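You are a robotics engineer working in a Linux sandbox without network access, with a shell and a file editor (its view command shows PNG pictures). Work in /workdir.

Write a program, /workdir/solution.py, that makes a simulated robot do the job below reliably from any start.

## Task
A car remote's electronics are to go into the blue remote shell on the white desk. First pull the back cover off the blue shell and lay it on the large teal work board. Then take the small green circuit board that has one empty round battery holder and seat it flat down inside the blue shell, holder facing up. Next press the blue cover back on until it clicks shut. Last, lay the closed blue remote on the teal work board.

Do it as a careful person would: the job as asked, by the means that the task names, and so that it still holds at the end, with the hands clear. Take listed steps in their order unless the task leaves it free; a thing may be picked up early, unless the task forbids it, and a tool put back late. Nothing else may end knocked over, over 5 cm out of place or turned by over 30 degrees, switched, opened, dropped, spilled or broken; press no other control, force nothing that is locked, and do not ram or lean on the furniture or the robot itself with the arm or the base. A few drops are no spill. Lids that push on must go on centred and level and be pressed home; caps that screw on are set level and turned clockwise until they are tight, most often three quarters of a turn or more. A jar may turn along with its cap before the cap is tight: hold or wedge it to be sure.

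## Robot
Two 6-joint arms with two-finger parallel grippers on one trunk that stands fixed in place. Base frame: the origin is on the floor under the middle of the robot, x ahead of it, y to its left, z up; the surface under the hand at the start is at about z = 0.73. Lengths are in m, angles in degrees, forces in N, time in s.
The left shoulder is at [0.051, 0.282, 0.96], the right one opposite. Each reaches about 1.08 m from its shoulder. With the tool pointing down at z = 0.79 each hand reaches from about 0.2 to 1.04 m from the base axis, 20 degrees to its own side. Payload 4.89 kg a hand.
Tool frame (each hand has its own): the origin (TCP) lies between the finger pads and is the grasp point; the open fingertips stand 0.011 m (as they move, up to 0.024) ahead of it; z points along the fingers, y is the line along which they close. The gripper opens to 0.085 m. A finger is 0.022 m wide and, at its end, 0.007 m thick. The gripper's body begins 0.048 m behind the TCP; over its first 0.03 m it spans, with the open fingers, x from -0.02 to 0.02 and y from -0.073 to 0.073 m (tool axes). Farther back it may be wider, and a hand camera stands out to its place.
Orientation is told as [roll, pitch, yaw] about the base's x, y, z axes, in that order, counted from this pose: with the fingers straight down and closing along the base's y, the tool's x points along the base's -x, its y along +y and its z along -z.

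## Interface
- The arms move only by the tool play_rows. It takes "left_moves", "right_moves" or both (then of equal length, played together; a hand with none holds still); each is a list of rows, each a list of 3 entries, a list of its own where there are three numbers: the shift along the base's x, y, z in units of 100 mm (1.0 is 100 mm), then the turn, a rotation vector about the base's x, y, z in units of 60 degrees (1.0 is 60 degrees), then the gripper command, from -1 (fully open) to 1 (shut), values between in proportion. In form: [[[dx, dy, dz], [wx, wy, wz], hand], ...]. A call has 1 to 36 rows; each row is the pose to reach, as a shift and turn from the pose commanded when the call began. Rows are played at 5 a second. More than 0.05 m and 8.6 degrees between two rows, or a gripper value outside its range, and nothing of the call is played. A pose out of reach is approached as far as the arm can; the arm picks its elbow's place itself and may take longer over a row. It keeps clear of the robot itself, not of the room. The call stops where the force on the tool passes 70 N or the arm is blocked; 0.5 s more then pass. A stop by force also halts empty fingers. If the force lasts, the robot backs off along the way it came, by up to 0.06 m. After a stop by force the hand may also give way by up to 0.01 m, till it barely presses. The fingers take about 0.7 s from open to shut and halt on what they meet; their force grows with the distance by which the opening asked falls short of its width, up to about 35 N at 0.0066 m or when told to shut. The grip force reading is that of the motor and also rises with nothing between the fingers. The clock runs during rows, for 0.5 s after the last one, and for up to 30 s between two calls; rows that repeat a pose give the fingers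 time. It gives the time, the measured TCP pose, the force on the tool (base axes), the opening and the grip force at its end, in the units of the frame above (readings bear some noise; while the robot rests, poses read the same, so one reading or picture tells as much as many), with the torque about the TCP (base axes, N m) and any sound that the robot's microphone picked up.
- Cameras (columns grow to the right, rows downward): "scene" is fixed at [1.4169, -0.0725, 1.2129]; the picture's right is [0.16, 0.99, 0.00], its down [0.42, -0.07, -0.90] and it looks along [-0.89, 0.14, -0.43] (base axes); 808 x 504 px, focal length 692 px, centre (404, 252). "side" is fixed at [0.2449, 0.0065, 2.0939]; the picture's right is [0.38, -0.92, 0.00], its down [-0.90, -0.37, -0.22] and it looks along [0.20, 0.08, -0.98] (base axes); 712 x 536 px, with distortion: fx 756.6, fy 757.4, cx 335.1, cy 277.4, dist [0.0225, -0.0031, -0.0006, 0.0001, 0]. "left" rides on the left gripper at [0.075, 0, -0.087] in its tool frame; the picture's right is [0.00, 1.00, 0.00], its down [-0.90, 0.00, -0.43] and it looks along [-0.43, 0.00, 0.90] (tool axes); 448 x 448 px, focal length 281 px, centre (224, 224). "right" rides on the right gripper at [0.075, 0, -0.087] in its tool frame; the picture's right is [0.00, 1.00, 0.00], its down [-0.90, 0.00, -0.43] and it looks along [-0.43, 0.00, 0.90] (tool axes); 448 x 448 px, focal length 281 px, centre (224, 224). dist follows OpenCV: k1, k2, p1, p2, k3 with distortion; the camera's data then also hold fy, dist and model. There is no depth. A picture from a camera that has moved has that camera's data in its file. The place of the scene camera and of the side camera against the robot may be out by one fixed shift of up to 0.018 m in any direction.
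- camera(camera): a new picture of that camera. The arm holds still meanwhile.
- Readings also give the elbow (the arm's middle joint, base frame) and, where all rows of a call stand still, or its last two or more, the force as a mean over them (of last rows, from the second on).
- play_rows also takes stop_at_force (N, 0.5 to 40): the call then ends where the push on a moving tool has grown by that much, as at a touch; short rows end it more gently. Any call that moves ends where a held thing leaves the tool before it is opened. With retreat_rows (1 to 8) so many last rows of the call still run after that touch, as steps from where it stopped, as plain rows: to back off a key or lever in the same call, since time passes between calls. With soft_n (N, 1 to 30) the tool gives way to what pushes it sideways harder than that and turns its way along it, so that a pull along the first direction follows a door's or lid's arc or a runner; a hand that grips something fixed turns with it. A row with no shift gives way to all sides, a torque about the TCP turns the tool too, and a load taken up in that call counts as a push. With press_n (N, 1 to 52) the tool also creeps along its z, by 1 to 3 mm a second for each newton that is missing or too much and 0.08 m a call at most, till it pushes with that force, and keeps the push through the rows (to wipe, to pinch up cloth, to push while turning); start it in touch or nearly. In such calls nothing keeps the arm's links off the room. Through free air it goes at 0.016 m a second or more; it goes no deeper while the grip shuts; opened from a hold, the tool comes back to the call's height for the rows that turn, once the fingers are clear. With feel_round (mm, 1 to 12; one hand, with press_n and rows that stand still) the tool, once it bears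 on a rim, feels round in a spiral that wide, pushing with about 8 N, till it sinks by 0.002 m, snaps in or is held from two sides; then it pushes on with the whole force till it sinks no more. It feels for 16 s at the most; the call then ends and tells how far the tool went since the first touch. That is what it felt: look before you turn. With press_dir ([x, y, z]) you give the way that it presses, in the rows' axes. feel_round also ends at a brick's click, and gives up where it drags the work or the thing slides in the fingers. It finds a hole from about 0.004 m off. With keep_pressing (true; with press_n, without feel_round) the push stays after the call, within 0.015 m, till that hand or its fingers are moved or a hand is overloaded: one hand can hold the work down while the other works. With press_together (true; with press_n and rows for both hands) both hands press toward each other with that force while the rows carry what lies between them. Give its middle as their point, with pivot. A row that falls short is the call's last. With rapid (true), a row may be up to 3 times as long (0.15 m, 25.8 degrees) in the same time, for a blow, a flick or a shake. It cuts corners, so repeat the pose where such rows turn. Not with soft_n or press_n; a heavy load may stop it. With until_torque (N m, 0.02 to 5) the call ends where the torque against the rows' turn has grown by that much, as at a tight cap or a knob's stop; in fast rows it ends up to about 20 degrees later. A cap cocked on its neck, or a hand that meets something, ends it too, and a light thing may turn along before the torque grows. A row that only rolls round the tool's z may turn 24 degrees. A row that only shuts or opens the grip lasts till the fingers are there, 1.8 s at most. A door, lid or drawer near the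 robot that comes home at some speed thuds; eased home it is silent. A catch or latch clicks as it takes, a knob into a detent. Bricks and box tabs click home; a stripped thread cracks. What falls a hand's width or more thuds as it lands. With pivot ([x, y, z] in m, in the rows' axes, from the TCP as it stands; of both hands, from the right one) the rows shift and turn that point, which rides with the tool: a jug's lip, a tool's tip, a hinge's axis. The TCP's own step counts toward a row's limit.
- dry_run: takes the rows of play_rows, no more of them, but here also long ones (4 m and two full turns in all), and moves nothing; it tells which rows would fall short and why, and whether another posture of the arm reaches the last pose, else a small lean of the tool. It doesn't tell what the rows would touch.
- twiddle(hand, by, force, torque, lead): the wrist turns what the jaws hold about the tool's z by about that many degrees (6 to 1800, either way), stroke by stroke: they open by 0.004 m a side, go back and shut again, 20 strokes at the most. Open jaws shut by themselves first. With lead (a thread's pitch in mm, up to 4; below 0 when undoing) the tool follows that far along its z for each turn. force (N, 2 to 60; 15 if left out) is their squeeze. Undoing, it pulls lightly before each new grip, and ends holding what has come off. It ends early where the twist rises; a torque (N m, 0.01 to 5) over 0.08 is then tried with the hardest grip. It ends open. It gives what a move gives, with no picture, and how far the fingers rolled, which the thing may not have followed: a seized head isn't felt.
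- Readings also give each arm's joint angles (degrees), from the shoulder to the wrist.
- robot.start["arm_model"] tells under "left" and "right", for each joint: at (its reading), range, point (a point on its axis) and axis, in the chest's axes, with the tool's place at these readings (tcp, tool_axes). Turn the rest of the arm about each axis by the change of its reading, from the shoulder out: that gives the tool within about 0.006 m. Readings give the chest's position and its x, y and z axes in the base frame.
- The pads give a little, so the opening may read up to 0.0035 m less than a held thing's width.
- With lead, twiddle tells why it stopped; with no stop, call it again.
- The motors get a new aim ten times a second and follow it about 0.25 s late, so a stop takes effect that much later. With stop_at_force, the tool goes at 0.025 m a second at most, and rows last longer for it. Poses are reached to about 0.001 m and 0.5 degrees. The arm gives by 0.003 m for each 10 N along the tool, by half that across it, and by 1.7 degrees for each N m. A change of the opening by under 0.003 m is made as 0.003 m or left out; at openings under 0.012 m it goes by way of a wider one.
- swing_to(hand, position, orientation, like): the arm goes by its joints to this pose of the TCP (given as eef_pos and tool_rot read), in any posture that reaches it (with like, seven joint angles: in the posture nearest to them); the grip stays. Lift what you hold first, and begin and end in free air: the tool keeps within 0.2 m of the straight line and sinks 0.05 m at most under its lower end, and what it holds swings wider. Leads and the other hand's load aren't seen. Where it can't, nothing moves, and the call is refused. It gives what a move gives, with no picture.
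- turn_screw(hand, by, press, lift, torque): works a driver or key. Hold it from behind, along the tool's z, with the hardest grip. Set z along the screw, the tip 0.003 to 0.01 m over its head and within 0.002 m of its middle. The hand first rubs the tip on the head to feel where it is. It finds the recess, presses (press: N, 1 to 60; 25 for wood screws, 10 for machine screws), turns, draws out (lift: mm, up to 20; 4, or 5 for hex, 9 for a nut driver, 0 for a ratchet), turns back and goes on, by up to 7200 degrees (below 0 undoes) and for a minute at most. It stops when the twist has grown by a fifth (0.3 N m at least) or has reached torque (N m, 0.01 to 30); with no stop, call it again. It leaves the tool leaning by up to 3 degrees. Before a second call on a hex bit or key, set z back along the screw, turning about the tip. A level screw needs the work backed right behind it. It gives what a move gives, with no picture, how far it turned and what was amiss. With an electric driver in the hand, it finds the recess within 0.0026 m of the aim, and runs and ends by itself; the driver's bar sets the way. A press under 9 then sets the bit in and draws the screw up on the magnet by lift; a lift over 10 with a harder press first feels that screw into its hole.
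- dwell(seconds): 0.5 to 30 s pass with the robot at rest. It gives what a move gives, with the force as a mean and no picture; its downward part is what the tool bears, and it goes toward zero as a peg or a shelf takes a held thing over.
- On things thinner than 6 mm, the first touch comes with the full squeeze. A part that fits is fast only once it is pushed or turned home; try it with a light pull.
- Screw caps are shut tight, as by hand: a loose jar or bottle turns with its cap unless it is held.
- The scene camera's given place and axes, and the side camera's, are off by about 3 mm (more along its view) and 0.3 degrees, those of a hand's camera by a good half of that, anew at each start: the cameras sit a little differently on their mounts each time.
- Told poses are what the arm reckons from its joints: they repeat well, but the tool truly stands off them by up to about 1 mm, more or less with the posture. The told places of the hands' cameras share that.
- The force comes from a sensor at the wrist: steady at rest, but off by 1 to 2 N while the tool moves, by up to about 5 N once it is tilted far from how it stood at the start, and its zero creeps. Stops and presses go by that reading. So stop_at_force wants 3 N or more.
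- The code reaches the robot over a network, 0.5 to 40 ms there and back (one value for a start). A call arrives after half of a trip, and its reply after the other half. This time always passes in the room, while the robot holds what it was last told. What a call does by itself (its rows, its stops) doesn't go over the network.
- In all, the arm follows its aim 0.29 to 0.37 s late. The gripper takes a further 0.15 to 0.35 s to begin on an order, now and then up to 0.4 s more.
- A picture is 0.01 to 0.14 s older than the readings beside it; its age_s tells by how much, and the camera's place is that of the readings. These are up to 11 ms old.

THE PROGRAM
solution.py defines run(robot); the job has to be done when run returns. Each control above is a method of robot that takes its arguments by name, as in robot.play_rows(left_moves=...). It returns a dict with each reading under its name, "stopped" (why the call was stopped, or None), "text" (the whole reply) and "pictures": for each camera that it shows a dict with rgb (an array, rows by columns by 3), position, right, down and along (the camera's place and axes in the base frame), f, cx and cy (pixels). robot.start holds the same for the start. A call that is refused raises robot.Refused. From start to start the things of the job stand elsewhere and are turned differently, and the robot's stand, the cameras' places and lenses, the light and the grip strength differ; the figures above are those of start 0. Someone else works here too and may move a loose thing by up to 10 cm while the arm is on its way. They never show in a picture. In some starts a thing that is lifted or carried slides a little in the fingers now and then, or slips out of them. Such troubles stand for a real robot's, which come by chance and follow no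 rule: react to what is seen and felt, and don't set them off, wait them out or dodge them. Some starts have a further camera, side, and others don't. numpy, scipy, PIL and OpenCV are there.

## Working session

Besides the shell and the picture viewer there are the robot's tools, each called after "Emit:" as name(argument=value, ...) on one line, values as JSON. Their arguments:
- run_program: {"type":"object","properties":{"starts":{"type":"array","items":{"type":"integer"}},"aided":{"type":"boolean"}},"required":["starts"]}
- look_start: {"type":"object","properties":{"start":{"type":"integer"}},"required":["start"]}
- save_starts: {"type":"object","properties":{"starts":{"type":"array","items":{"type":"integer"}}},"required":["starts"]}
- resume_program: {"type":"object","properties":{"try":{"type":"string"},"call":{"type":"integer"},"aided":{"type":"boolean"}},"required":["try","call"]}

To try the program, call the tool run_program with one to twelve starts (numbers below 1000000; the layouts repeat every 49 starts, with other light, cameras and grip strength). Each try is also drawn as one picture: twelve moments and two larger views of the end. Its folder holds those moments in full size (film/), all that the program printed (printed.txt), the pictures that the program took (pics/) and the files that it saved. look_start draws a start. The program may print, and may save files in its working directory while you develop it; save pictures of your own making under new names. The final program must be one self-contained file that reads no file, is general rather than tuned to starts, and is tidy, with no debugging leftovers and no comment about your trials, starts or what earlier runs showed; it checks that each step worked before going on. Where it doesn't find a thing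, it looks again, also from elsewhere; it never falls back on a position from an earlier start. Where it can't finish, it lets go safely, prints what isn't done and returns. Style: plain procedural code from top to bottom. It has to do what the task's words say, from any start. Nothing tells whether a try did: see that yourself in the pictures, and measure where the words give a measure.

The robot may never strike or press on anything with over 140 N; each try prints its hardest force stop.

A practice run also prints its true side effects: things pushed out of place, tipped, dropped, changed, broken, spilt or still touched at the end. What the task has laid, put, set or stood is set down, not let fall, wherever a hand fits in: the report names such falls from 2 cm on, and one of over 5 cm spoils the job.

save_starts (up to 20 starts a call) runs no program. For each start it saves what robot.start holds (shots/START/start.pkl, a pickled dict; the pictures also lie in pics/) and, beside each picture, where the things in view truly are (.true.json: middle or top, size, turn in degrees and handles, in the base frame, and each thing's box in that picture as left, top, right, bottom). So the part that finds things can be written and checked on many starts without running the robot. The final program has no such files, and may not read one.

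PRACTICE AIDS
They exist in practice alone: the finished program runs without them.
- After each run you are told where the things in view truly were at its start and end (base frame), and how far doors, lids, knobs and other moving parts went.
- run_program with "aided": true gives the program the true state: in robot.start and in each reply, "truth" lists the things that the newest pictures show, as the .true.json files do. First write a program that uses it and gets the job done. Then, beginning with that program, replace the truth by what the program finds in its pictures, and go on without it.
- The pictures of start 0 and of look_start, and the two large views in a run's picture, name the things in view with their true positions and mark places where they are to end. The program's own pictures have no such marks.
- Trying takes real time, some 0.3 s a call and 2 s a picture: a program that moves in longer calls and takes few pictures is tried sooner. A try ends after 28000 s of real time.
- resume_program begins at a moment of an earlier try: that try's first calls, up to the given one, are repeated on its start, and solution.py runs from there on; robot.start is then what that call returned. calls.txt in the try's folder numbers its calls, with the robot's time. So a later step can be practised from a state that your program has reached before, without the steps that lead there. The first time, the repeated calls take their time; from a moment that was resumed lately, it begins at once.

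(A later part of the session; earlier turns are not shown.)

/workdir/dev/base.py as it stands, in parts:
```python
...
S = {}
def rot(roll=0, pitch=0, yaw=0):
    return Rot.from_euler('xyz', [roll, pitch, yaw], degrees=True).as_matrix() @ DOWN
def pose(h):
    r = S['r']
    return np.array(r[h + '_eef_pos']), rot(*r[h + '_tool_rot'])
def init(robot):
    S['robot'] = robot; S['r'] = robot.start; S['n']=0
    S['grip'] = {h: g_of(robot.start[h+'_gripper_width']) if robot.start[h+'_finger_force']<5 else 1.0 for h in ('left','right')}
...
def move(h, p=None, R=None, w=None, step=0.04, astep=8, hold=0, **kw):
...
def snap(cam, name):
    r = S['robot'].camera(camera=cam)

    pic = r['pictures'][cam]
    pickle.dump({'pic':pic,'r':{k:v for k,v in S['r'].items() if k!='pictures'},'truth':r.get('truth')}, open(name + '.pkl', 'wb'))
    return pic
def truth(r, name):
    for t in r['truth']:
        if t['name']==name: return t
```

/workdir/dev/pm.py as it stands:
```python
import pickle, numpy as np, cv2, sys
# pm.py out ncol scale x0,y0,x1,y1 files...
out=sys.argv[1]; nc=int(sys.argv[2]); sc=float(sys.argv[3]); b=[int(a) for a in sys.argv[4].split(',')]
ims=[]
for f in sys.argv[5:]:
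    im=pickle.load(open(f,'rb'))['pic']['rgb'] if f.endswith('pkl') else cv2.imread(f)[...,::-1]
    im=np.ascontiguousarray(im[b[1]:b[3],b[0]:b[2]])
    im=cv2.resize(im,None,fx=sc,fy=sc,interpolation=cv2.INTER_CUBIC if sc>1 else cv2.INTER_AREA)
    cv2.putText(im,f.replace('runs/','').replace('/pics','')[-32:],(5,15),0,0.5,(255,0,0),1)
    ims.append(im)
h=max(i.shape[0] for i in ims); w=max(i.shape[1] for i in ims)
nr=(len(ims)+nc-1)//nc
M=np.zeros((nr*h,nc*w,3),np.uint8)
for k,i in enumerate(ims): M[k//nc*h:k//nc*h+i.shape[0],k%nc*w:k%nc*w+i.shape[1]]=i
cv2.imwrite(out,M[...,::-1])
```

```bash
cd /workdir; cat $(ls -d runs/* | tail -1)/printed.txt
```

```text
table 0.085 [0.4698, -0.15, 0.7408] F [1.2, 0.2, 0.5] w 0.0853 0.2 stopped in row 24 (right hand): the force on the tool changed by as much as was asked; the commanded pose now lies on the row's line, as far along as the tool got ["stopped in row 24 (right hand): the force on the tool changed by as much as was asked; the commanded pose now lies on the row's line, as far along as the tool got"]
   dwell [0.4698, -0.15, 0.7408] F [1.27, 0.22, 0.4] w 0.0853 0.0 None []
table 0.06 [0.47, -0.15, 0.7487] F [-0.1, 0.3, 0.8] w 0.0605 0.1 stopped in row 16 (right hand): the force on the tool changed by as much as was asked; the commanded pose now lies on the row's line, as far along as the tool got ["stopped in row 16 (right hand): the force on the tool changed by as much as was asked; the commanded pose now lies on the row's line, as far along as the tool got"]
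   dwell [0.47, -0.15, 0.7487] F [-0.36, -0.1, 0.68] w 0.0605 0.1 None []
table 0.05 [0.4703, -0.1498, 0.7505] F [-0.2, -0.1, -0.5] w 0.0504 0.0 stopped in row 14 (right hand): the force on the tool changed by as much as was asked; the commanded pose now lies on the row's line, as far along as the tool got ["stopped in row 14 (right hand): the force on the tool changed by as much as was asked; the commanded pose now lies on the row's line, as far along as the tool got"]
   dwell [0.4703, -0.1498, 0.7505] F [-0.28, 0.16, -0.43] w 0.0504 0.0 None []
table 0.04 [0.4703, -0.1498, 0.7523] F [0.5, -0.4, 1.1] w 0.0403 0.0 stopped in row 13 (right hand): the force on the tool changed by as much as was asked; the commanded pose now lies on the row's line, as far along as the tool got ["stopped in row 13 (right hand): the force on the tool changed by as much as was asked; the commanded pose now lies on the row's line, as far along as the tool got"]
   dwell [0.4704, -0.1498, 0.7523] F [0.27, 0.03, 0.71] w 0.0403 0.0 None []
table 0.032 [0.4701, -0.15, 0.7533] F [0.0, 0.0, 0.7] w 0.0324 0.2 stopped in row 11 (right hand): the force on the tool changed by as much as was asked; the commanded pose now lies on the row's line, as far along as the tool got ["stopped in row 11 (right hand): the force on the tool changed by as much as was asked; the commanded pose now lies on the row's line, as far along as the tool got"]
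   dwell [0.4701, -0.15, 0.7533] F [0.22, -0.01, 0.85] w 0.0324 0.1 None []
table 0.02 [0.4699, -0.1502, 0.7541] F [-0.5, 0.1, 0.6] w 0.0205 0.0 stopped in row 10 (right hand): the force on the tool changed by as much as was asked; the commanded pose now lies on the row's line, as far along as the tool got ["stopped in row 10 (right hand): the force on the tool changed by as much as was asked; the commanded pose now lies on the row's line, as far along as the tool got"]
   dwell [0.4699, -0.1501, 0.7541] F [-0.33, 0.06, 0.57] w 0.0205 0.1 None []
table 0 [0.4702, -0.1503, 0.7539] F [0.1, 0.8, 0.1] w 0.0 26.0 stopped in row 10 (right hand): the force on the tool changed by as much as was asked; the commanded pose now lies on the row's line, as far along as the tool got ["stopped in row 10 (right hand): the force on the tool changed by as much as was asked; the commanded pose now lies on the row's line, as far along as the tool got"]
   dwell [0.4702, -0.1503, 0.7539] F [0.08, 0.67, 0.4] w 0.0 26.3 None []
top 0.58 [0.5805, -0.0901, 0.7694] F [1.0, 0.6, 1.6] w 0.0 24.6 stopped in row 19 (right hand): the force on the tool changed by as much as was asked; the commanded pose now lies on the row's line, as far along as the tool got ["stopped in row 19 (right hand): the force on the tool changed by as much as was asked; the commanded pose now lies on the row's line, as far along as the tool got"]
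   dwell [0.5805, -0.0901, 0.7695] F [1.22, 0.22, 1.75] w 0.0 24.7 None []
top 0.637 [0.6374, -0.0902, 0.758] F [0.2, 0.0, 1.6] w 0.0 24.9 stopped in row 30 (right hand): the force on the tool changed by as much as was asked; the commanded pose now lies on the row's line, as far along as the tool got ["stopped in row 30 (right hand): the force on the tool changed by as much as was asked; the commanded pose now lies on the row's line, as far along as the tool got"]
   dwell [0.6374, -0.0902, 0.7582] F [0.1, 0.48, 1.74] w 0.0 24.3 None []
grip 0.753 [0.5725, -0.0899, 0.7532] F [-0.04, -0.3, 0.73] w 0.0396 34.1 None []
grip 0.756 [0.5723, -0.0902, 0.7563] F [0.54, 0.55, 0.16] w 0.0396 34.3 None []
grip 0.759 [0.5718, -0.0898, 0.7586] F [-0.15, 0.69, 0.58] w 0.0396 34.3 None []
grip 0.762 [0.5715, -0.0897, 0.762] F [-0.15, -0.08, 0.0] w 0.0396 34.9 None []
grip 0.764 [0.5718, -0.0908, 0.7641] F [0.19, 0.91, 0.5] w 0.0396 35.1 None []
lift [0.5722, -0.0906, 0.7748] F [0.03, 0.81, -0.02] w 0.0396 35.1 None []
{'name': 'new remote shell', 'centre': [0.588, -0.091, 0.748], 'size': [0.09, 0.04, 0.008], 'yaw': 180.0, 'tilt': 1, 'foot_top_z': [0.743, 0.753]} {'name': 'remote back cover', 'centre': [0.581, -0.091, 0.756], 'size': [0.076, 0.04, 0.007], 'yaw': 180.0, 'tilt': 1, 'foot_top_z': [0.752, 0.76]}
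down [0.5722, -0.09, 0.7627] F [0.18, 0.22, 0.04] w 0.0396 34.3 None []
```

```bash
cd /workdir; cat > dev/ortho.py <<'E'
import pickle, numpy as np, cv2
def project(pic,P):
    d=np.asarray(P,float)-pic['position']
    z=d@pic['along']
    return np.stack([pic['cx']+pic['f']*(d@pic['right'])/z, pic['cy']+pic['f']*(d@pic['down'])/z],-1)
def ortho(pic,c,z,yaw=0,L=0.11,W=0.06,res=0.0001,grid=True):
    u=(np.arange(int(L/res))-L/res/2)*res; v=-(np.arange(int(W/res))-W/res/2)*res
    U,V=np.meshgrid(u,v); a=np.radians(yaw)
    P=np.stack([c[0]+U*np.cos(a)-V*np.sin(a),c[1]+U*np.sin(a)+V*np.cos(a),np.full_like(U,z)],-1)
    m=project(pic,P).astype(np.float32)-0.5
    im=cv2.remap(np.ascontiguousarray(pic['rgb']),m[...,0],m[...,1],cv2.INTER_CUBIC)
    if grid:
        st=int(round(0.005/res))
        for i in range(im.shape[1]//2%st,im.shape[1],st):
            for j in range(im.shape[0]//2%st,im.shape[0],st):
                cv2.circle(im,(i,j),2 if (i==im.shape[1]//2 or j==im.shape[0]//2) else 1,(255,0,0),-1)
    return im
def load(f): return pickle.load(open(f,'rb'))['pic']
E
python3 - <<'E'
import sys; sys.path.insert(0,'dev')
from ortho import *
d='runs/005_start0/'
a=ortho(load(d+'a2.pkl'),[0.58,-0.09],0.7435,res=0.000125)
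b=ortho(load(d+'b4.pkl'),[0.58,-0.09],0.735,res=0.000125)
c=ortho(load(d+'a3.pkl'),[0.697,-0.081],0.7315,yaw=37,res=0.000125)
e=ortho(load(d+'b0.pkl'),[0.58,-0.09],0.7355,res=0.000125)
cv2.imwrite('dev/v.png',np.vstack([np.hstack([a,b]),np.hstack([c,e])])[...,::-1])
E
```

```text
(no output)
```

View /workdir/dev/v.png

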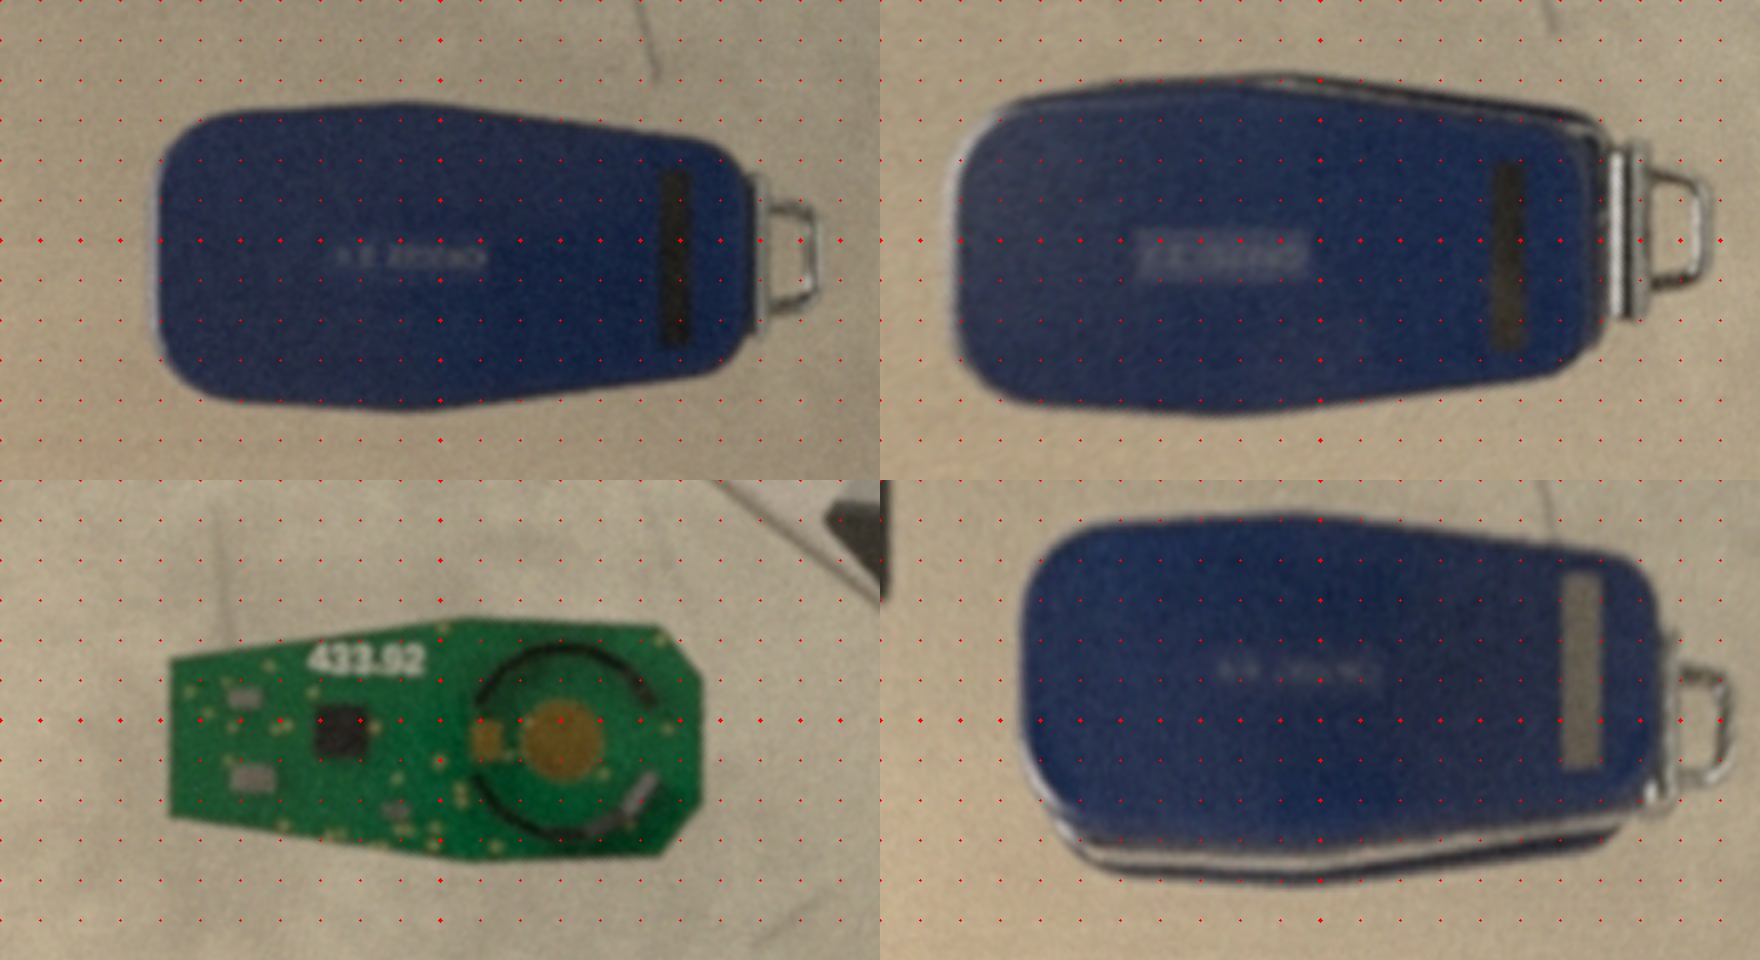

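```bash
cd /workdir; cat >> dev/base.py <<'E'
def brief(tag,h='right'):
    r=S['r']; print(tag,h[0], r[h+'_eef_pos'], r[h+'_tool_rot'],'F',r.get(h+'_mean force',r[h+'_contact_force']),'T',r[h+'_ft_torque'],'w',r[h+'_gripper_width'],r[h+'_finger_force'], [l[:90] for l in r['text'].split('\n') if not l.startswith(('left','right','chest','time_s'))])
def tr(*names):
    for n in names or ('new remote shell','remote back cover'):
        t=truth(S['r'],n)
        print('     ',n,None if t is None else (t['centre'],t['yaw'],t['tilt'],t['foot_top_z']))
def lean(az,t,spin=0):
    # wrist lies toward azimuth az, tilt t from vertical; spin about tool z
    a=np.radians(az)
    return Rot.from_rotvec(np.array([-np.sin(a),np.cos(a),0])*np.radians(t)).as_matrix()@rot(0,0,spin)
def dry(h,p,R):
    p0,R0=pose(h); d=np.array(p)-p0; rv=Rot.from_matrix(R@R0.T).as_rotvec(degrees=True)
    n=12
    return S['robot'].dry_run(**{h+'_moves':[[(d*k/n*10).tolist(),(rv*k/n/60).tolist(),S['grip'][h]] for k in range(1,n+1)]})
E
cat dev/base.py > solution.py; cat >> solution.py <<'E'
def run(robot):
    init(robot)
    move('right',[0.595,-0.09,0.80],rot(),w=0.05,hold=2)
    move('right',[0.595,-0.09,0.7625],rot(),w=0.05,hold=2)
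    for az in (0,30,45,60,75,90):
      for t in (35,45,55):
        for spin in (az-90,az+90,az-180):
            R=lean(az,t,spin)
            tip=np.array([0.632,-0.09,0.742])
            r=dry('left',tip-0.024*R[:,2],R)
            print(az,t,spin,r['text'][:260].replace('\n',' '))
E
```

```text
(no output)
```

Emit:
run_program(starts=[0], aided=true)

```text
start 0: the program ran to its end; ended at 4 s after 56 calls; force stops 0; side effects: none; picture: runs/007_start0/film.png
truly, at the start (base frame, m): new remote shell middle [0.587, -0.09, 0.735], turned -180.0 degrees; work board middle [0.619, 0.252, 0.736], turned -112.0 degrees; grey remote's circuit board middle [0.697, -0.081, 0.732], turned 37.0 degrees; blue remote's front shell top [0.58, -0.09, 0.736], turned -180.0 degrees; small plastic bag middle [0.563, 0.215, 0.744]; small plastic bag middle [0.558, 0.298, 0.744]; open plastic bag middle [0.55, 0.405, 0.789]; bag of spare parts middle [0.75, 0.378, 0.772]; signal tester button middle [0.686, -0.275, 0.755], slid to -0.0 (shut 0.0, open 0.002); coin cell middle [0.542, -0.315, 0.736], turned -90.0 degrees; signal tester middle [0.68, -0.275, 0.741], turned -90.0 degrees; coin cell middle [0.539, -0.345, 0.736], turned -90.0 degrees; cell tester button middle [0.671, -0.365, 0.755], slid to -0.0 (shut 0.0, open 0.002); cell tray middle [0.54, -0.345, 0.733], turned 90.0 degrees; plastic job tag middle [0.682, -0.18, 0.731], turned -94.0 degrees; remote back cover middle [0.58, -0.09, 0.742], turned -180.0 degrees
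truly, at the end (base frame, m): new remote shell middle [0.587, -0.09, 0.735], turned -180.0 degrees; work board middle [0.619, 0.252, 0.736], turned -112.0 degrees; grey remote's circuit board middle [0.697, -0.081, 0.732], turned 37.0 degrees; blue remote's front shell top [0.58, -0.09, 0.736], turned -180.0 degrees; remote back cover middle [0.58, -0.09, 0.742], turned -180.0 degrees; grey remote cell clip middle [0.702, -0.077, 0.732], slid to -0.0 (shut 0.0, open 0.003); plastic job tag middle [0.682, -0.18, 0.731], turned -94.0 degrees; plastic job tag middle [0.729, -0.168, 0.731], turned -87.0 degrees; signal tester middle [0.68, -0.275, 0.741], turned -90.0 degrees; signal tester button middle [0.686, -0.275, 0.755], slid to -0.0 (shut 0.0, open 0.002); small plastic bag middle [0.563, 0.215, 0.744]; small plastic bag middle [0.558, 0.298, 0.744]; coin cell middle [0.542, -0.315, 0.736], turned -90.0 degrees; open plastic bag middle [0.55, 0.405, 0.789]; coin cell middle [0.539, -0.345, 0.736], turned -90.0 degrees; cell tray middle [0.54, -0.345, 0.733], turned 90.0 degrees
truly, parts that move: signal tester button slides from 0 (shut) to 2 (open) mm: -0 at the start, -0 to -0 on the way, -0 at the end; cell tester button slides from 0 (shut) to 2 (open) mm: -0 at the start, -0 to -0 on the way, -0 at the end; grey remote cell clip slides from 0 (shut) to 3 (open) mm: -0 at the start, -0 to -0 on the way, -0 at the end
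every row is in reach
30 35 120 every row is in reach
30 35 -150 every row is in reach
30 45 -60 every row is in reach
30 45 120 every row is in reach
30 45 -150 every row is in reach
30 55 -60 every row is in reach
30 55 120 every row is in reach
30 55 -150 every row is in reach
45 35 -45 every row is in reach
45 35 135 every row is in reach
45 35 -135 every row is in reach
45 45 -45 every row is in reach
45 45 135 every row is in reach
45 45 -135 every row is in reach
45 55 -45 every row is in reach
45 55 135 every row is in reach
45 55 -135 every row is in reach
60 35 -30 every row is in reach
60 35 150 every row is in reach
60 35 -120 every row is in reach
60 45 -30 every row is in reach
60 45 150 every row is in reach
60 45 -120 every row is in reach
60 55 -30 every row is in reach
60 55 150 every row is in reach
60 55 -120 every row is in reach
75 35 -15 every row is in reach
75 35 165 left hand would fall short: row 12 (row 12: joint 6 at its end (1 is at the shoulder); short by 0.018 m and 8.0 degrees; another posture of the arm reaches the last pose)
75 35 -105 every row is in reach
75 45 -15 every row is in reach
75 45 165 left hand would fall short: row 12 (row 12: joint 6 at its end (1 is at the shoulder); short by 0.011 m and 5.0 degrees; no clear posture reaches the last pose from here; it does with the tool turned by [14.0, -4.0, 0.0] degrees about the base axes)
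75 45 -105 every row is in reach
75 55 -15 every row is in reach
75 55 165 left hand would fall short: row 12 (row 12: joint 6 at its end (1 is at the shoulder); short by 0.004 m and 2.0 degrees; no clear posture reaches the last pose from here; it does with the tool turned by [14.0, -4.0, 0.0] degrees about the base axes)
75 55 -105 every row is in reach
90 35 0 every row is in reach
90 35 180 left hand would fall short: row 11, 12 (row 11: joint 6 at its end (1 is at the shoulder); short by 0.015 m and 7.0 degrees; another posture of the arm reaches the last pose)
90 35 -90 every row is in reach
90 45 0 every row is in reach
90 45 180 left hand would fall short: row 11, 12 (row 11: joint 6 at its end (1 is at the shoulder); short by 0.009 m and 4.0 degrees; another posture of the arm reaches the last pose)
90 45 -90 every row is in reach
90 55 0 every row is in reach
90 55 180 left hand would fall short: row 11, 12 (row 11: joint 6 at its end (1 is at the shoulder); short by 0.003 m and 2.0 degrees; another posture of the arm reaches the last pose)
90 55 -90 every row is in reach
```

```bash
cd /workdir; cut -c1-230 $(ls -d runs/* | tail -1)/printed.txt
```

```text
0 35 -90 every row is in reach
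0 35 90 every row is in reach
0 35 -180 left hand would fall short: row 11, 12 (row 11: joint 6 at its end (1 is at the shoulder); short by 0.026 m and 13.0 degrees; another posture of the arm reaches the last pose)
0 45 -90 left hand would fall short: row 12 (row 12: joint 3 at its end (1 is at the shoulder); short by 0.012 m and 3.0 degrees; no clear posture reaches the last pose from here; it does with the tool turned by [-15.0, -21.0, 15.
0 45 90 left hand would fall short: row 12 (row 12: joint 3 at its end (1 is at the shoulder); short by 0.02 m and 5.0 degrees; no clear posture reaches the last pose from here; it does with the tool turned by [-15.0, -21.0, 15.0]
0 45 -180 left hand would fall short: row 11, 12 (row 11: joint 3, 6 at its end (1 is at the shoulder); short by 0.022 m and 9.0 degrees; no clear posture reaches the last pose from here; it does with the tool turned by [-15.0, -2
0 55 -90 left hand would fall short: row 11, 12 (row 11: joint 3 at its end (1 is at the shoulder); short by 0.009 m and 2.0 degrees; no clear posture reaches the last pose from here; it does with the tool turned by [-12.0, -21.0,
0 55 90 left hand would fall short: row 11, 12 (row 11: joint 3 at its end (1 is at the shoulder); short by 0.035 m and 9.0 degrees; no clear posture reaches the last pose from here; it does with the tool turned by [-12.0, -21.0, 
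0 55 -180 left hand would fall short: row 9, 10, 11, 12 (row 9: joint 3 at its end (1 is at the shoulder); short by 0.014 m and 6.0 degrees; no clear posture reaches the last pose from here; it does with the tool turned by [-12.0,
30 35 -60 every row is in reach
30 35 120 every row is in reach
30 35 -150 every row is in reach
30 45 -60 every row is in reach
30 45 120 every row is in reach
30 45 -150 every row is in reach
30 55 -60 every row is in reach
30 55 120 every row is in reach
30 55 -150 every row is in reach
45 35 -45 every row is in reach
45 35 135 every row is in reach
45 35 -135 every row is in reach
45 45 -45 every row is in reach
45 45 135 every row is in reach
45 45 -135 every row is in reach
45 55 -45 every row is in reach
45 55 135 every row is in reach
45 55 -135 every row is in reach
60 35 -30 every row is in reach
60 35 150 every row is in reach
60 35 -120 every row is in reach
60 45 -30 every row is in reach
60 45 150 every row is in reach
60 45 -120 every row is in reach
60 55 -30 every row is in reach
60 55 150 every row is in reach
60 55 -120 every row is in reach
75 35 -15 every row is in reach
75 35 165 left hand would fall short: row 12 (row 12: joint 6 at its end (1 is at the shoulder); short by 0.018 m and 8.0 degrees; another posture of the arm reaches the last pose)
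75 35 -105 every row is in reach
75 45 -15 every row is in reach
75 45 165 left hand would fall short: row 12 (row 12: joint 6 at its end (1 is at the shoulder); short by 0.011 m and 5.0 degrees; no clear posture reaches the last pose from here; it does with the tool turned by [14.0, -4.0, 0.0]
75 45 -105 every row is in reach
75 55 -15 every row is in reach
75 55 165 left hand would fall short: row 12 (row 12: joint 6 at its end (1 is at the shoulder); short by 0.004 m and 2.0 degrees; no clear posture reaches the last pose from here; it does with the tool turned by [14.0, -4.0, 0.0]
75 55 -105 every row is in reach
90 35 0 every row is in reach
90 35 180 left hand would fall short: row 11, 12 (row 11: joint 6 at its end (1 is at the shoulder); short by 0.015 m and 7.0 degrees; another posture of the arm reaches the last pose)
90 35 -90 every row is in reach
90 45 0 every row is in reach
90 45 180 left hand would fall short: row 11, 12 (row 11: joint 6 at its end (1 is at the shoulder); short by 0.009 m and 4.0 degrees; another posture of the arm reaches the last pose)
90 45 -90 every row is in reach
90 55 0 every row is in reach
90 55 180 left hand would fall short: row 11, 12 (row 11: joint 6 at its end (1 is at the shoulder); short by 0.003 m and 2.0 degrees; another posture of the arm reaches the last pose)
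90 55 -90 every row is in reach
```

```bash
cd /workdir; cat dev/base.py > solution.py; cat >> solution.py <<'E'
def run(robot):
    init(robot)
    az=70
    R=lean(az,45,az-90)
    # lowest edge, near corner
    edge=0.024*R[:,2]+0.007*R[:,1]*np.sign(-R[2,1])+0.011*R[:,0]
    print(R,edge)
    c=np.array([0.6225,-0.09,0.737])
    move('left',c-edge+[0,0.05,0.08],R,w=0.0,hold=2)
    move('left',c-edge+[0,0,0.012],R,w=0.0,hold=2); brief('above','left')
    move('left',c-edge+[0,0,-0.008],R,step=0.001,stop_at_force=3); brief('touch','left'); print(pose('left')[0]+edge); tr()
    move('right',[0.58,-0.09,0.80],rot(),w=0.05,hold=2)
    snap('right','h0'); snap('left','h1')
    move('left',hold=8,press_n=30,press_dir=[0,0,-1],keep_pressing=True); brief('press','left'); print(pose('left')[0]+edge); tr()
    move('right',[0.595,-0.09,0.80],rot(),w=0.05,hold=2)
    move('right',[0.595,-0.09,0.7625],rot(),w=0.05,step=0.005,hold=2);brief('at');brief('at','left')
    move('right',w=0.0,hold=6);brief('grip');brief('grip','left'); tr()
    snap('scene','h2')
    for k in range(10):
        S['r']=robot.play_rows(right_moves=[[[0,0,0.02],[0,0,0],1]]*3); brief('pull');brief('pull','left'); tr()
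        if k in (3,6,9): snap('left','p%d'%k)
    snap('right','h3')
E
```

```text
(no output)
```

Emit:
run_program(starts=[0], aided=true)

```text
start 0: the program ran to its end; ended at 31 s after 25 calls; force stops 0; side effects: new shell is still touched; new shell/cap is still touched; picture: runs/008_start0/film.png
truly, at the start (base frame, m): new remote shell middle [0.587, -0.09, 0.735], turned -180.0 degrees; work board middle [0.619, 0.252, 0.736], turned -112.0 degrees; grey remote's circuit board middle [0.697, -0.081, 0.732], turned 37.0 degrees; blue remote's front shell top [0.58, -0.09, 0.736], turned -180.0 degrees; small plastic bag middle [0.563, 0.215, 0.744]; small plastic bag middle [0.558, 0.298, 0.744]; open plastic bag middle [0.55, 0.405, 0.789]; bag of spare parts middle [0.75, 0.378, 0.772]; signal tester button middle [0.686, -0.275, 0.755], slid to -0.0 (shut 0.0, open 0.002); coin cell middle [0.542, -0.315, 0.736], turned -90.0 degrees; signal tester middle [0.68, -0.275, 0.741], turned -90.0 degrees; coin cell middle [0.539, -0.345, 0.736], turned -90.0 degrees; cell tester button middle [0.671, -0.365, 0.755], slid to -0.0 (shut 0.0, open 0.002); cell tray middle [0.54, -0.345, 0.733], turned 90.0 degrees; plastic job tag middle [0.682, -0.18, 0.731], turned -94.0 degrees; remote back cover middle [0.58, -0.09, 0.742], turned -180.0 degrees
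truly, at the end (base frame, m): new remote shell middle [0.587, -0.091, 0.754], turned 179.0 degrees; work board middle [0.619, 0.252, 0.736], turned -112.0 degrees; grey remote's circuit board middle [0.697, -0.081, 0.732], turned 37.0 degrees; blue remote's front shell top [0.582, -0.091, 0.758], turned 179.0 degrees; remote back cover middle [0.585, -0.091, 0.764], turned 179.0 degrees; plastic job tag middle [0.682, -0.18, 0.731], turned -94.0 degrees; plastic job tag middle [0.729, -0.168, 0.731], turned -87.0 degrees; signal tester middle [0.68, -0.275, 0.741], turned -90.0 degrees; signal tester button middle [0.686, -0.275, 0.755], slid to -0.0 (shut 0.0, open 0.002); coin cell middle [0.542, -0.315, 0.736], turned -90.0 degrees; coin cell middle [0.539, -0.345, 0.736], turned -90.0 degrees; cell tray middle [0.54, -0.345, 0.733], turned 90.0 degrees; cell tester middle [0.665, -0.365, 0.742], turned -90.0 degrees; cell tester button middle [0.671, -0.365, 0.755], slid to -0.0 (shut 0.0, open 0.002); coin cell middle [0.542, -0.375, 0.736], turned -90.0 degrees; small plastic bag middle [0.563, 0.215, 0.744]
truly, parts that move: signal tester button slides from 0 (shut) to 2 (open) mm: -0 at the start, -0 to -0 on the way, -0 at the end; cell tester button slides from 0 (shut) to 2 (open) mm: -0 at the start, -0 to -0 on the way, -0 at the end
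 [0.6388, -0.0823, 0.7582] [-46.1, -0.1, -20.1] F [-4.24, 2.38, 29.53] T [-0.47, 0.31, 0.19] w 0.0 28.0 []
      new remote shell ([0.589, -0.09, 0.743], 180.0, 15, [0.727, 0.759])
      remote back cover ([0.584, -0.09, 0.752], 180.0, 15, [0.739, 0.766])
pull r [0.5971, -0.0902, 0.768] [0.1, -0.4, 0.0] F [7.95, 0.69, -11.22] T [0.06, -0.05, 0.04] w 0.0385 34.2 []
pull l [0.6389, -0.0823, 0.7583] [-46.2, 0.0, -20.0] F [-4.36, 2.43, 30.1] T [-0.43, 0.29, 0.24] w 0.0 27.9 []
      new remote shell ([0.589, -0.09, 0.745], 180.0, 18, [0.727, 0.762])
      remote back cover ([0.585, -0.09, 0.754], 179.0, 17, [0.739, 0.769])
pull r [0.5962, -0.0901, 0.7727] [-0.1, -0.3, -0.1] F [4.21, -0.64, -6.11] T [-0.06, -0.12, -0.04] w 0.0385 35.0 []
pull l [0.638, -0.0816, 0.7537] [-45.9, 0.0, -20.1] F [-6.01, 5.0, 25.35] T [-0.32, 0.18, 0.27] w 0.0 25.9 []
      new remote shell ([0.587, -0.09, 0.749], 179.0, 23, [0.727, 0.771])
      remote back cover ([0.583, -0.09, 0.759], 179.0, 23, [0.74, 0.777])
pull r [0.5966, -0.0902, 0.7736] [0.0, -0.4, 0.0] F [6.83, -1.01, -8.63] T [0.2, 0.07, 0.01] w 0.0385 34.5 []
pull l [0.638, -0.0816, 0.7538] [-46.0, 0.1, -20.1] F [-8.12, 5.85, 30.32] T [-0.2, 0.08, 0.28] w 0.0 27.9 []
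      new remote shell ([0.587, -0.09, 0.75], 179.0, 25, [0.727, 0.773])
      remote back cover ([0.584, -0.09, 0.76], 179.0, 25, [0.741, 0.779])
pull r [0.5974, -0.0902, 0.7754] [0.0, -0.5, 0.0] F [8.44, -0.42, -10.21] T [0.06, -0.04, 0.05] w 0.0385 34.9 []
pull l [0.6378, -0.0814, 0.7539] [-46.0, 0.2, -20.2] F [-9.07, 6.49, 30.08] T [-0.52, 0.32, 0.19] w 0.0 26.3 []
      new remote shell ([0.587, -0.09, 0.751], 179.0, 28, [0.727, 0.776])
      remote back cover ([0.585, -0.09, 0.762], 179.0, 28, [0.741, 0.782])
pull r [0.5978, -0.0904, 0.7767] [-0.1, -0.6, 0.0] F [9.17, -0.03, -11.46] T [-0.05, -0.14, -0.01] w 0.0385 35.5 []
pull l [0.6373, -0.0814, 0.7539] [-46.1, 0.3, -20.2] F [-10.48, 7.33, 31.13] T [-0.46, 0.39, 0.17] w 0.0 25.1 []
      new remote shell ([0.587, -0.09, 0.753], 179.0, 30, [0.727, 0.779])
      remote back cover ([0.585, -0.09, 0.763], 179.0, 30, [0.741, 0.785])
pull r [0.5981, -0.0909, 0.7777] [-0.1, -0.7, -0.1] F [12.52, -0.36, -14.49] T [-0.16, -0.21, -0.03] w 0.0385 34.5 []
pull l [0.6368, -0.0818, 0.754] [-46.1, 0.4, -20.2] F [-12.49, 6.45, 31.87] T [-0.47, 0.47, 0.15] w 0.0 24.5 []
      new remote shell ([0.587, -0.091, 0.754], 179.0, 31, [0.727, 0.78])
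      remote back cover ([0.585, -0.091, 0.764], 179.0, 31, [0.741, 0.786])
```

```bash
cd /workdir; d=$(ls -d runs/* | tail -1); cut -c1-300 $d/printed.txt; python3 dev/pm.py dev/v.png 3 1.3 0,0,448,448 $d/{h0,h1,p3,p6,p9,h3}.pkl
```

```text
[[-9.39692621e-01  2.41844763e-01 -2.41844763e-01]
 [ 3.42020143e-01  6.64463024e-01 -6.64463024e-01]
 [ 1.68998996e-16 -7.07106781e-01 -7.07106781e-01]] [-0.01444798 -0.00753365 -0.02192031]
above l [0.6372, -0.0822, 0.7715] [-45.0, 0.0, -19.9] F [-2.09, 1.96, -0.4] T [-0.33, -0.23, 0.36] w 0.0 27.9 []
touch l [0.6368, -0.0827, 0.7588] [-45.1, 0.0, -19.9] F [-2.6, 1.7, 0.6] T [-0.18, -0.23, 0.31] w 0.0 28.1 ['stopped in row 15 (left hand): the force on the tool changed by as much as was asked; the ']
[ 0.62235202 -0.09023365  0.73687969]
      new remote shell ([0.586, -0.09, 0.735], 180.0, 1, [0.73, 0.739])
      remote back cover ([0.58, -0.09, 0.742], 180.0, 1, [0.738, 0.746])
press l [0.638, -0.0821, 0.7572] [-46.1, 0.1, -19.9] F [-6.71, 3.68, 25.33] T [-0.4, 0.33, 0.31] w 0.0 28.4 []
[ 0.62355202 -0.08963365  0.73527969]
      new remote shell ([0.588, -0.09, 0.739], 180.0, 10, [0.727, 0.751])
      remote back cover ([0.582, -0.09, 0.748], 180.0, 10, [0.738, 0.758])
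at r [0.5947, -0.0901, 0.7623] [0.0, 0.0, 0.0] F [0.61, 0.46, 0.58] T [-0.06, 0.09, 0.04] w 0.0504 0.1 []
at l [0.638, -0.0821, 0.7572] [-46.1, 0.1, -20.0] F [-7.91, 3.65, 31.33] T [-0.44, 0.37, 0.27] w 0.0 28.0 []
grip r [0.5947, -0.0902, 0.7623] [-0.1, -0.1, 0.0] F [-1.33, 0.28, 1.65] T [-0.05, 0.06, 0.01] w 0.0385 34.5 []
grip l [0.638, -0.0821, 0.7572] [-46.1, 0.1, -20.0] F [-7.55, 3.51, 31.23] T [-0.41, 0.34, 0.25] w 0.0 27.9 []
      new remote shell ([0.588, -0.09, 0.739], 180.0, 10, [0.727, 0.751])
      remote back cover ([0.582, -0.09, 0.748], 180.0, 10, [0.738, 0.758])
pull r [0.5947, -0.0903, 0.7624] [0.1, 0.0, 0.0] F [-1.34, 0.3, -3.28] T [0.11, 0.07, 0.02] w 0.0385 34.9 []
pull l [0.6381, -0.0821, 0.7572] [-46.1, 0.1, -20.0] F [-7.67, 3.46, 31.48] T [-0.41, 0.4, 0.23] w 0.0 28.1 []
      new remote shell ([0.588, -0.09, 0.74], 180.0, 10, [0.727, 0.752])
      remote back cover ([0.582, -0.09, 0.748], 180.0, 10, [0.738, 0.759])
pull r [0.5957, -0.0902, 0.764] [0.1, -0.2, 0.1] F [1.36, 0.91, -6.84] T [0.06, 0.03, 0.04] w 0.0385 34.7 []
pull l [0.6383, -0.0821, 0.7574] [-46.2, 0.1, -20.0] F [-7.35, 3.41, 31.95] T [-0.43, 0.38, 0.26] w 0.0 27.7 []
      new remote shell ([0.588, -0.09, 0.741], 180.0, 12, [0.727, 0.755])
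      remote back cover ([0.583, -0.09, 0.75], 180.0, 12, [0.738, 0.761])
pull r [0.5962, -0.0902, 0.7655] [0.1, -0.2, 0.1] F [3.08, 0.56, -8.38] T [0.01, -0.06, 0.08] w 0.0385 34.9 []
pull l [0.6385, -0.0822, 0.7576] [-46.1, 0.0, -20.0] F [-5.41, 2.62, 30.3] T [-0.45, 0.31, 0.21] w 0.0 27.6 []
      new remote shell ([0.588, -0.09, 0.742], 180.0, 14, [0.727, 0.757])
      remote back cover ([0.584, -0.09, 0.751], 180.0, 14, [0.739, 0.764])
pull r [0.5968, -0.0901, 0.7666] [0.1, -0.4, 0.1] F [6.82, 0.85, -10.47] T [-0.01, -0.13, 0.1] w 0.0385 34.5 []
pull l [0.6388, -0.0823, 0.7582] [-46.1, -0.1, -20.1] F [-4.24, 2.38, 29.53] T [-0.47, 0.31, 0.19] w 0.0 28.0 []
      new remote shell ([0.589, -0.09, 0.743], 180.0, 15, [0.727, 0.759])
      remote back cover ([0.584, -0.09, 0.752], 180.0, 15, [0.739, 0.766])
pull r [0.5971, -0.0902, 0.768] [0.1, -0.4, 0.0] F [7.95, 0.69, -11.22] T [0.06, -0.05, 0.04] w 0.0385 34.2 []
pull l [0.6389, -0.0823, 0.7583] [-46.2, 0.0, -20.0] F [-4.36, 2.43, 30.1] T [-0.43, 0.29, 0.24] w 0.0 27.9 []
      new remote shell ([0.589, -0.09, 0.745], 180.0, 18, [0.727, 0.762])
      remote back cover ([0.585, -0.09, 0.754], 179.0, 17, [0.739, 0.769])
pull r [0.5962, -0.0901, 0.7727] [-0.1, -0.3, -0.1] F [4.21, -0.64, -6.11] T [-0.06, -0.12, -0.04] w 0.0385 35.0 []
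pull l [0.638, -0.0816, 0.7537] [-45.9, 0.0, -20.1] F [-6.01, 5.0, 25.35] T [-0.32, 0.18, 0.27] w 0.0 25.9 []
      new remote shell ([0.587, -0.09, 0.749], 179.0, 23, [0.727, 0.771])
      remote back cover ([0.583, -0.09, 0.759], 179.0, 23, [0.74, 0.777])
pull r [0.5966, -0.0902, 0.7736] [0.0, -0.4, 0.0] F [6.83, -1.01, -8.63] T [0.2, 0.07, 0.01] w 0.0385 34.5 []
pull l [0.638, -0.0816, 0.7538] [-46.0, 0.1, -20.1] F [-8.12, 5.85, 30.32] T [-0.2, 0.08, 0.28] w 0.0 27.9 []
      new remote shell ([0.587, -0.09, 0.75], 179.0, 25, [0.727, 0.773])
      remote back cover ([0.584, -0.09, 0.76], 179.0, 25, [0.741, 0.779])
pull r [0.5974, -0.0902, 0.7754] [0.0, -0.5, 0.0] F [8.44, -0.42, -10.21] T [0.06, -0.04, 0.05] w 0.0385 34.9 []
pull l [0.6378, -0.0814, 0.7539] [-46.0, 0.2, -20.2] F [-9.07, 6.49, 30.08] T [-0.52, 0.32, 0.19] w 0.0 26.3 []
      new remote shell ([0.587, -0.09, 0.751], 179.0, 28, [0.727, 0.776])
      remote back cover ([0.585, -0.09, 0.762], 179.0, 28, [0.741, 0.782])
pull r [0.5978, -0.0904, 0.7767] [-0.1, -0.6, 0.0] F [9.17, -0.03, -11.46] T [-0.05, -0.14, -0.01] w 0.0385 35.5 []
pull l [0.6373, -0.0814, 0.7539] [-46.1, 0.3, -20.2] F [-10.48, 7.33, 31.13] T [-0.46, 0.39, 0.17] w 0.0 25.1 []
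      new remote shell ([0.587, -0.09, 0.753], 179.0, 30, [0.727, 0.779])
      remote back cover ([0.585, -0.09, 0.763], 179.0, 30, [0.741, 0.785])
pull r [0.5981, -0.0909, 0.7777] [-0.1, -0.7, -0.1] F [12.52, -0.36, -14.49] T [-0.16, -0.21, -0.03] w 0.0385 34.5 []
pull l [0.6368, -0.0818, 0.754] [-46.1, 0.4, -20.2] F [-12.49, 6.45, 31.87] T [-0.47, 0.47, 0.15] w 0.0 24.5 []
      new remote shell ([0.587, -0.091, 0.754], 179.0, 31, [0.727, 0.78])
      remote back cover ([0.585, -0.091, 0.764], 179.0, 31, [0.741, 0.786])
```

View /workdir/dev/v.png

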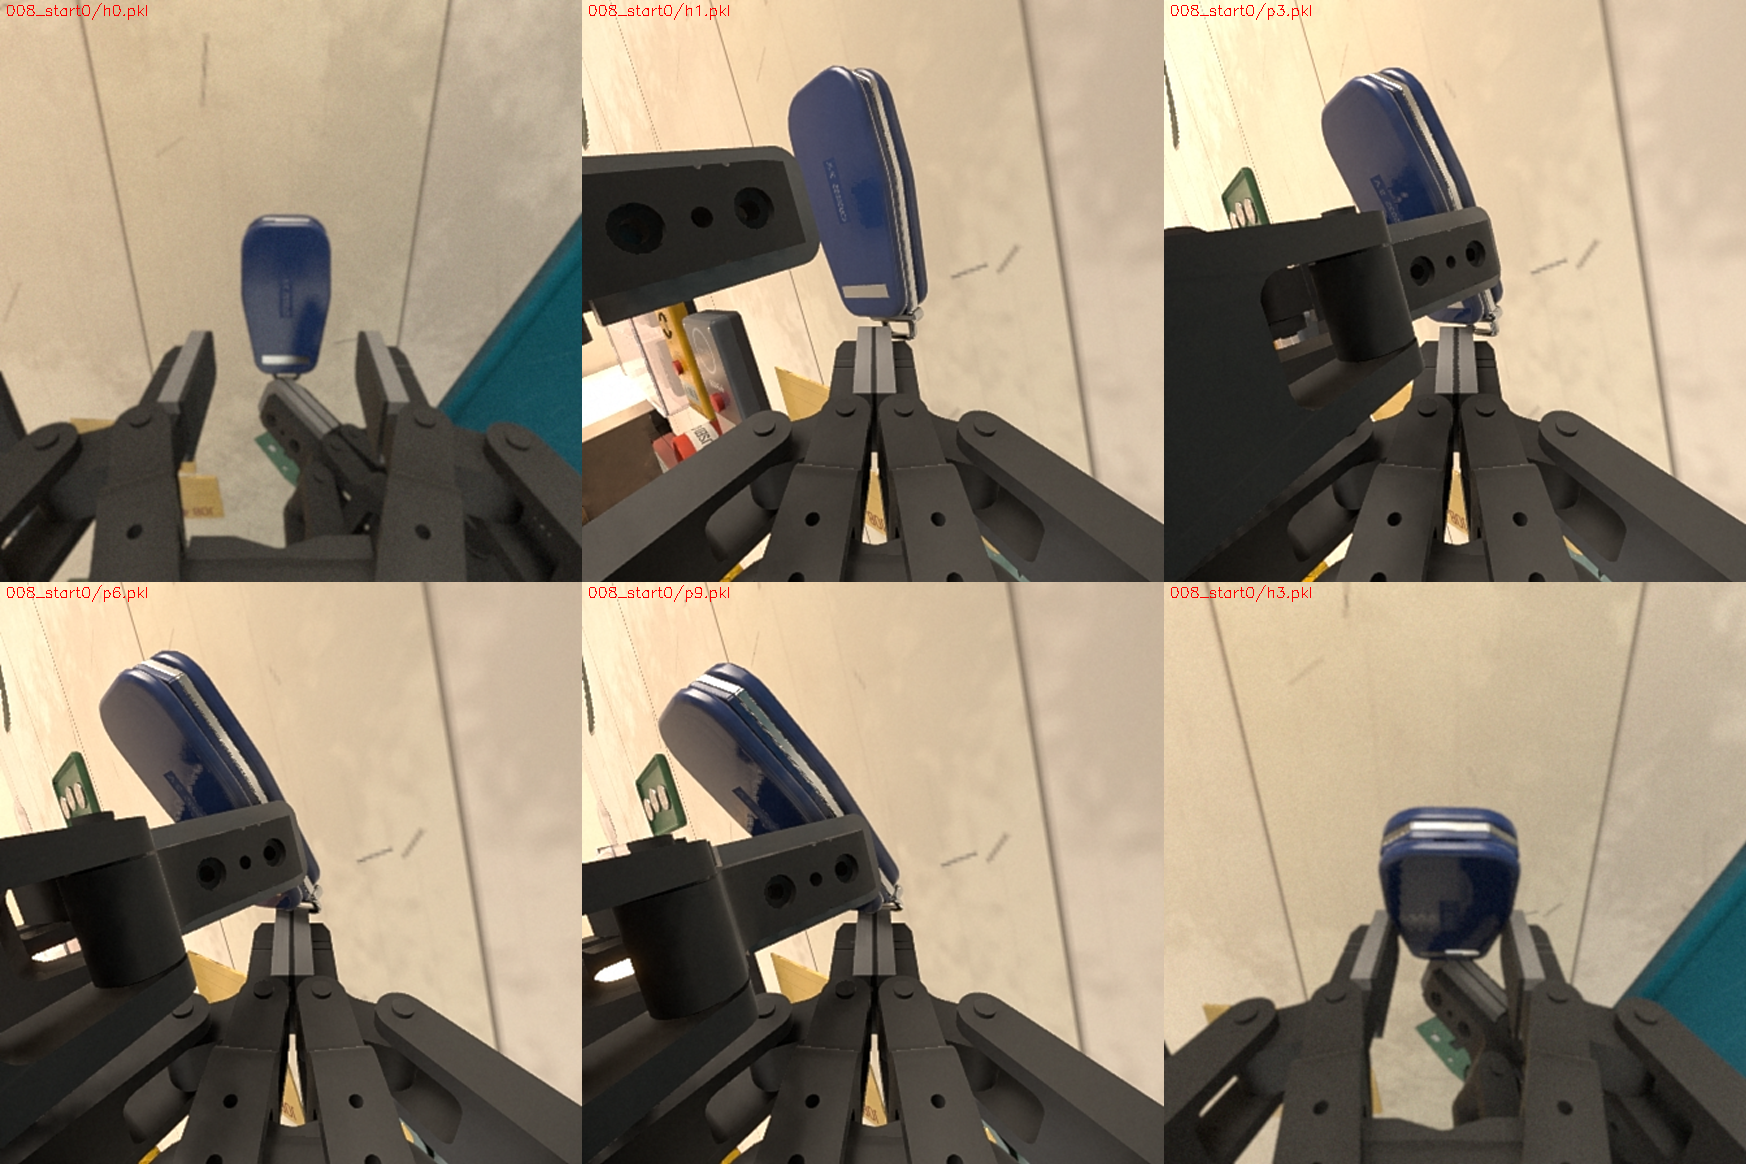

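```bash
cd /workdir; cat dev/base.py > solution.py; cat >> solution.py <<'E'
def run(robot):
    init(robot)
    move('right',[0.572,-0.09,0.80],rot(),w=0.055,hold=2)
    move('right',[0.572,-0.09,0.7625],rot(),w=0.055,step=0.01,hold=2)
    move('right',w=0.0,hold=6);brief('grip')
    move('right',[0.572,-0.09,0.8025],step=0.01)
    move('right',[0.572,-0.09,0.8025],rot(0,0,90),hold=2); brief('up'); tr()
    R=lean(90,80,90)
    corner=0.0223*R[:,2]+0.011*R[:,0]
    c=np.array([0.572,-0.089,0.776])
    print(dry('left',c-corner+[0,0.10,0.08],R)['text'])
    move('left',c-corner+[0,0.10,0.08],R,w=0.06,hold=2); brief('pre','left'); print(S['r']['left_joint angles'])
    move('left',c-corner-0.07*R[:,2],R,w=0.06,hold=2); brief('pre','left')
    snap('left','h0')
    move('left',c-corner,R,step=0.01,hold=2); brief('in','left');print(S['r']['left_joint angles'])
    snap('left','h1'); snap('right','h2')
    move('left',w=0.0,hold=6);brief('grip','left');brief('grip'); tr()
    snap('left','h3');snap('scene','s0')
    for k in range(14):
        S['r']=robot.play_rows(right_moves=[[[0,0,0.015],[0,0,0],1]]*3); brief('pull');brief('pull','left'); tr()
    snap('left','h4'); snap('right','h5')
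E
```

```text
(no output)
```

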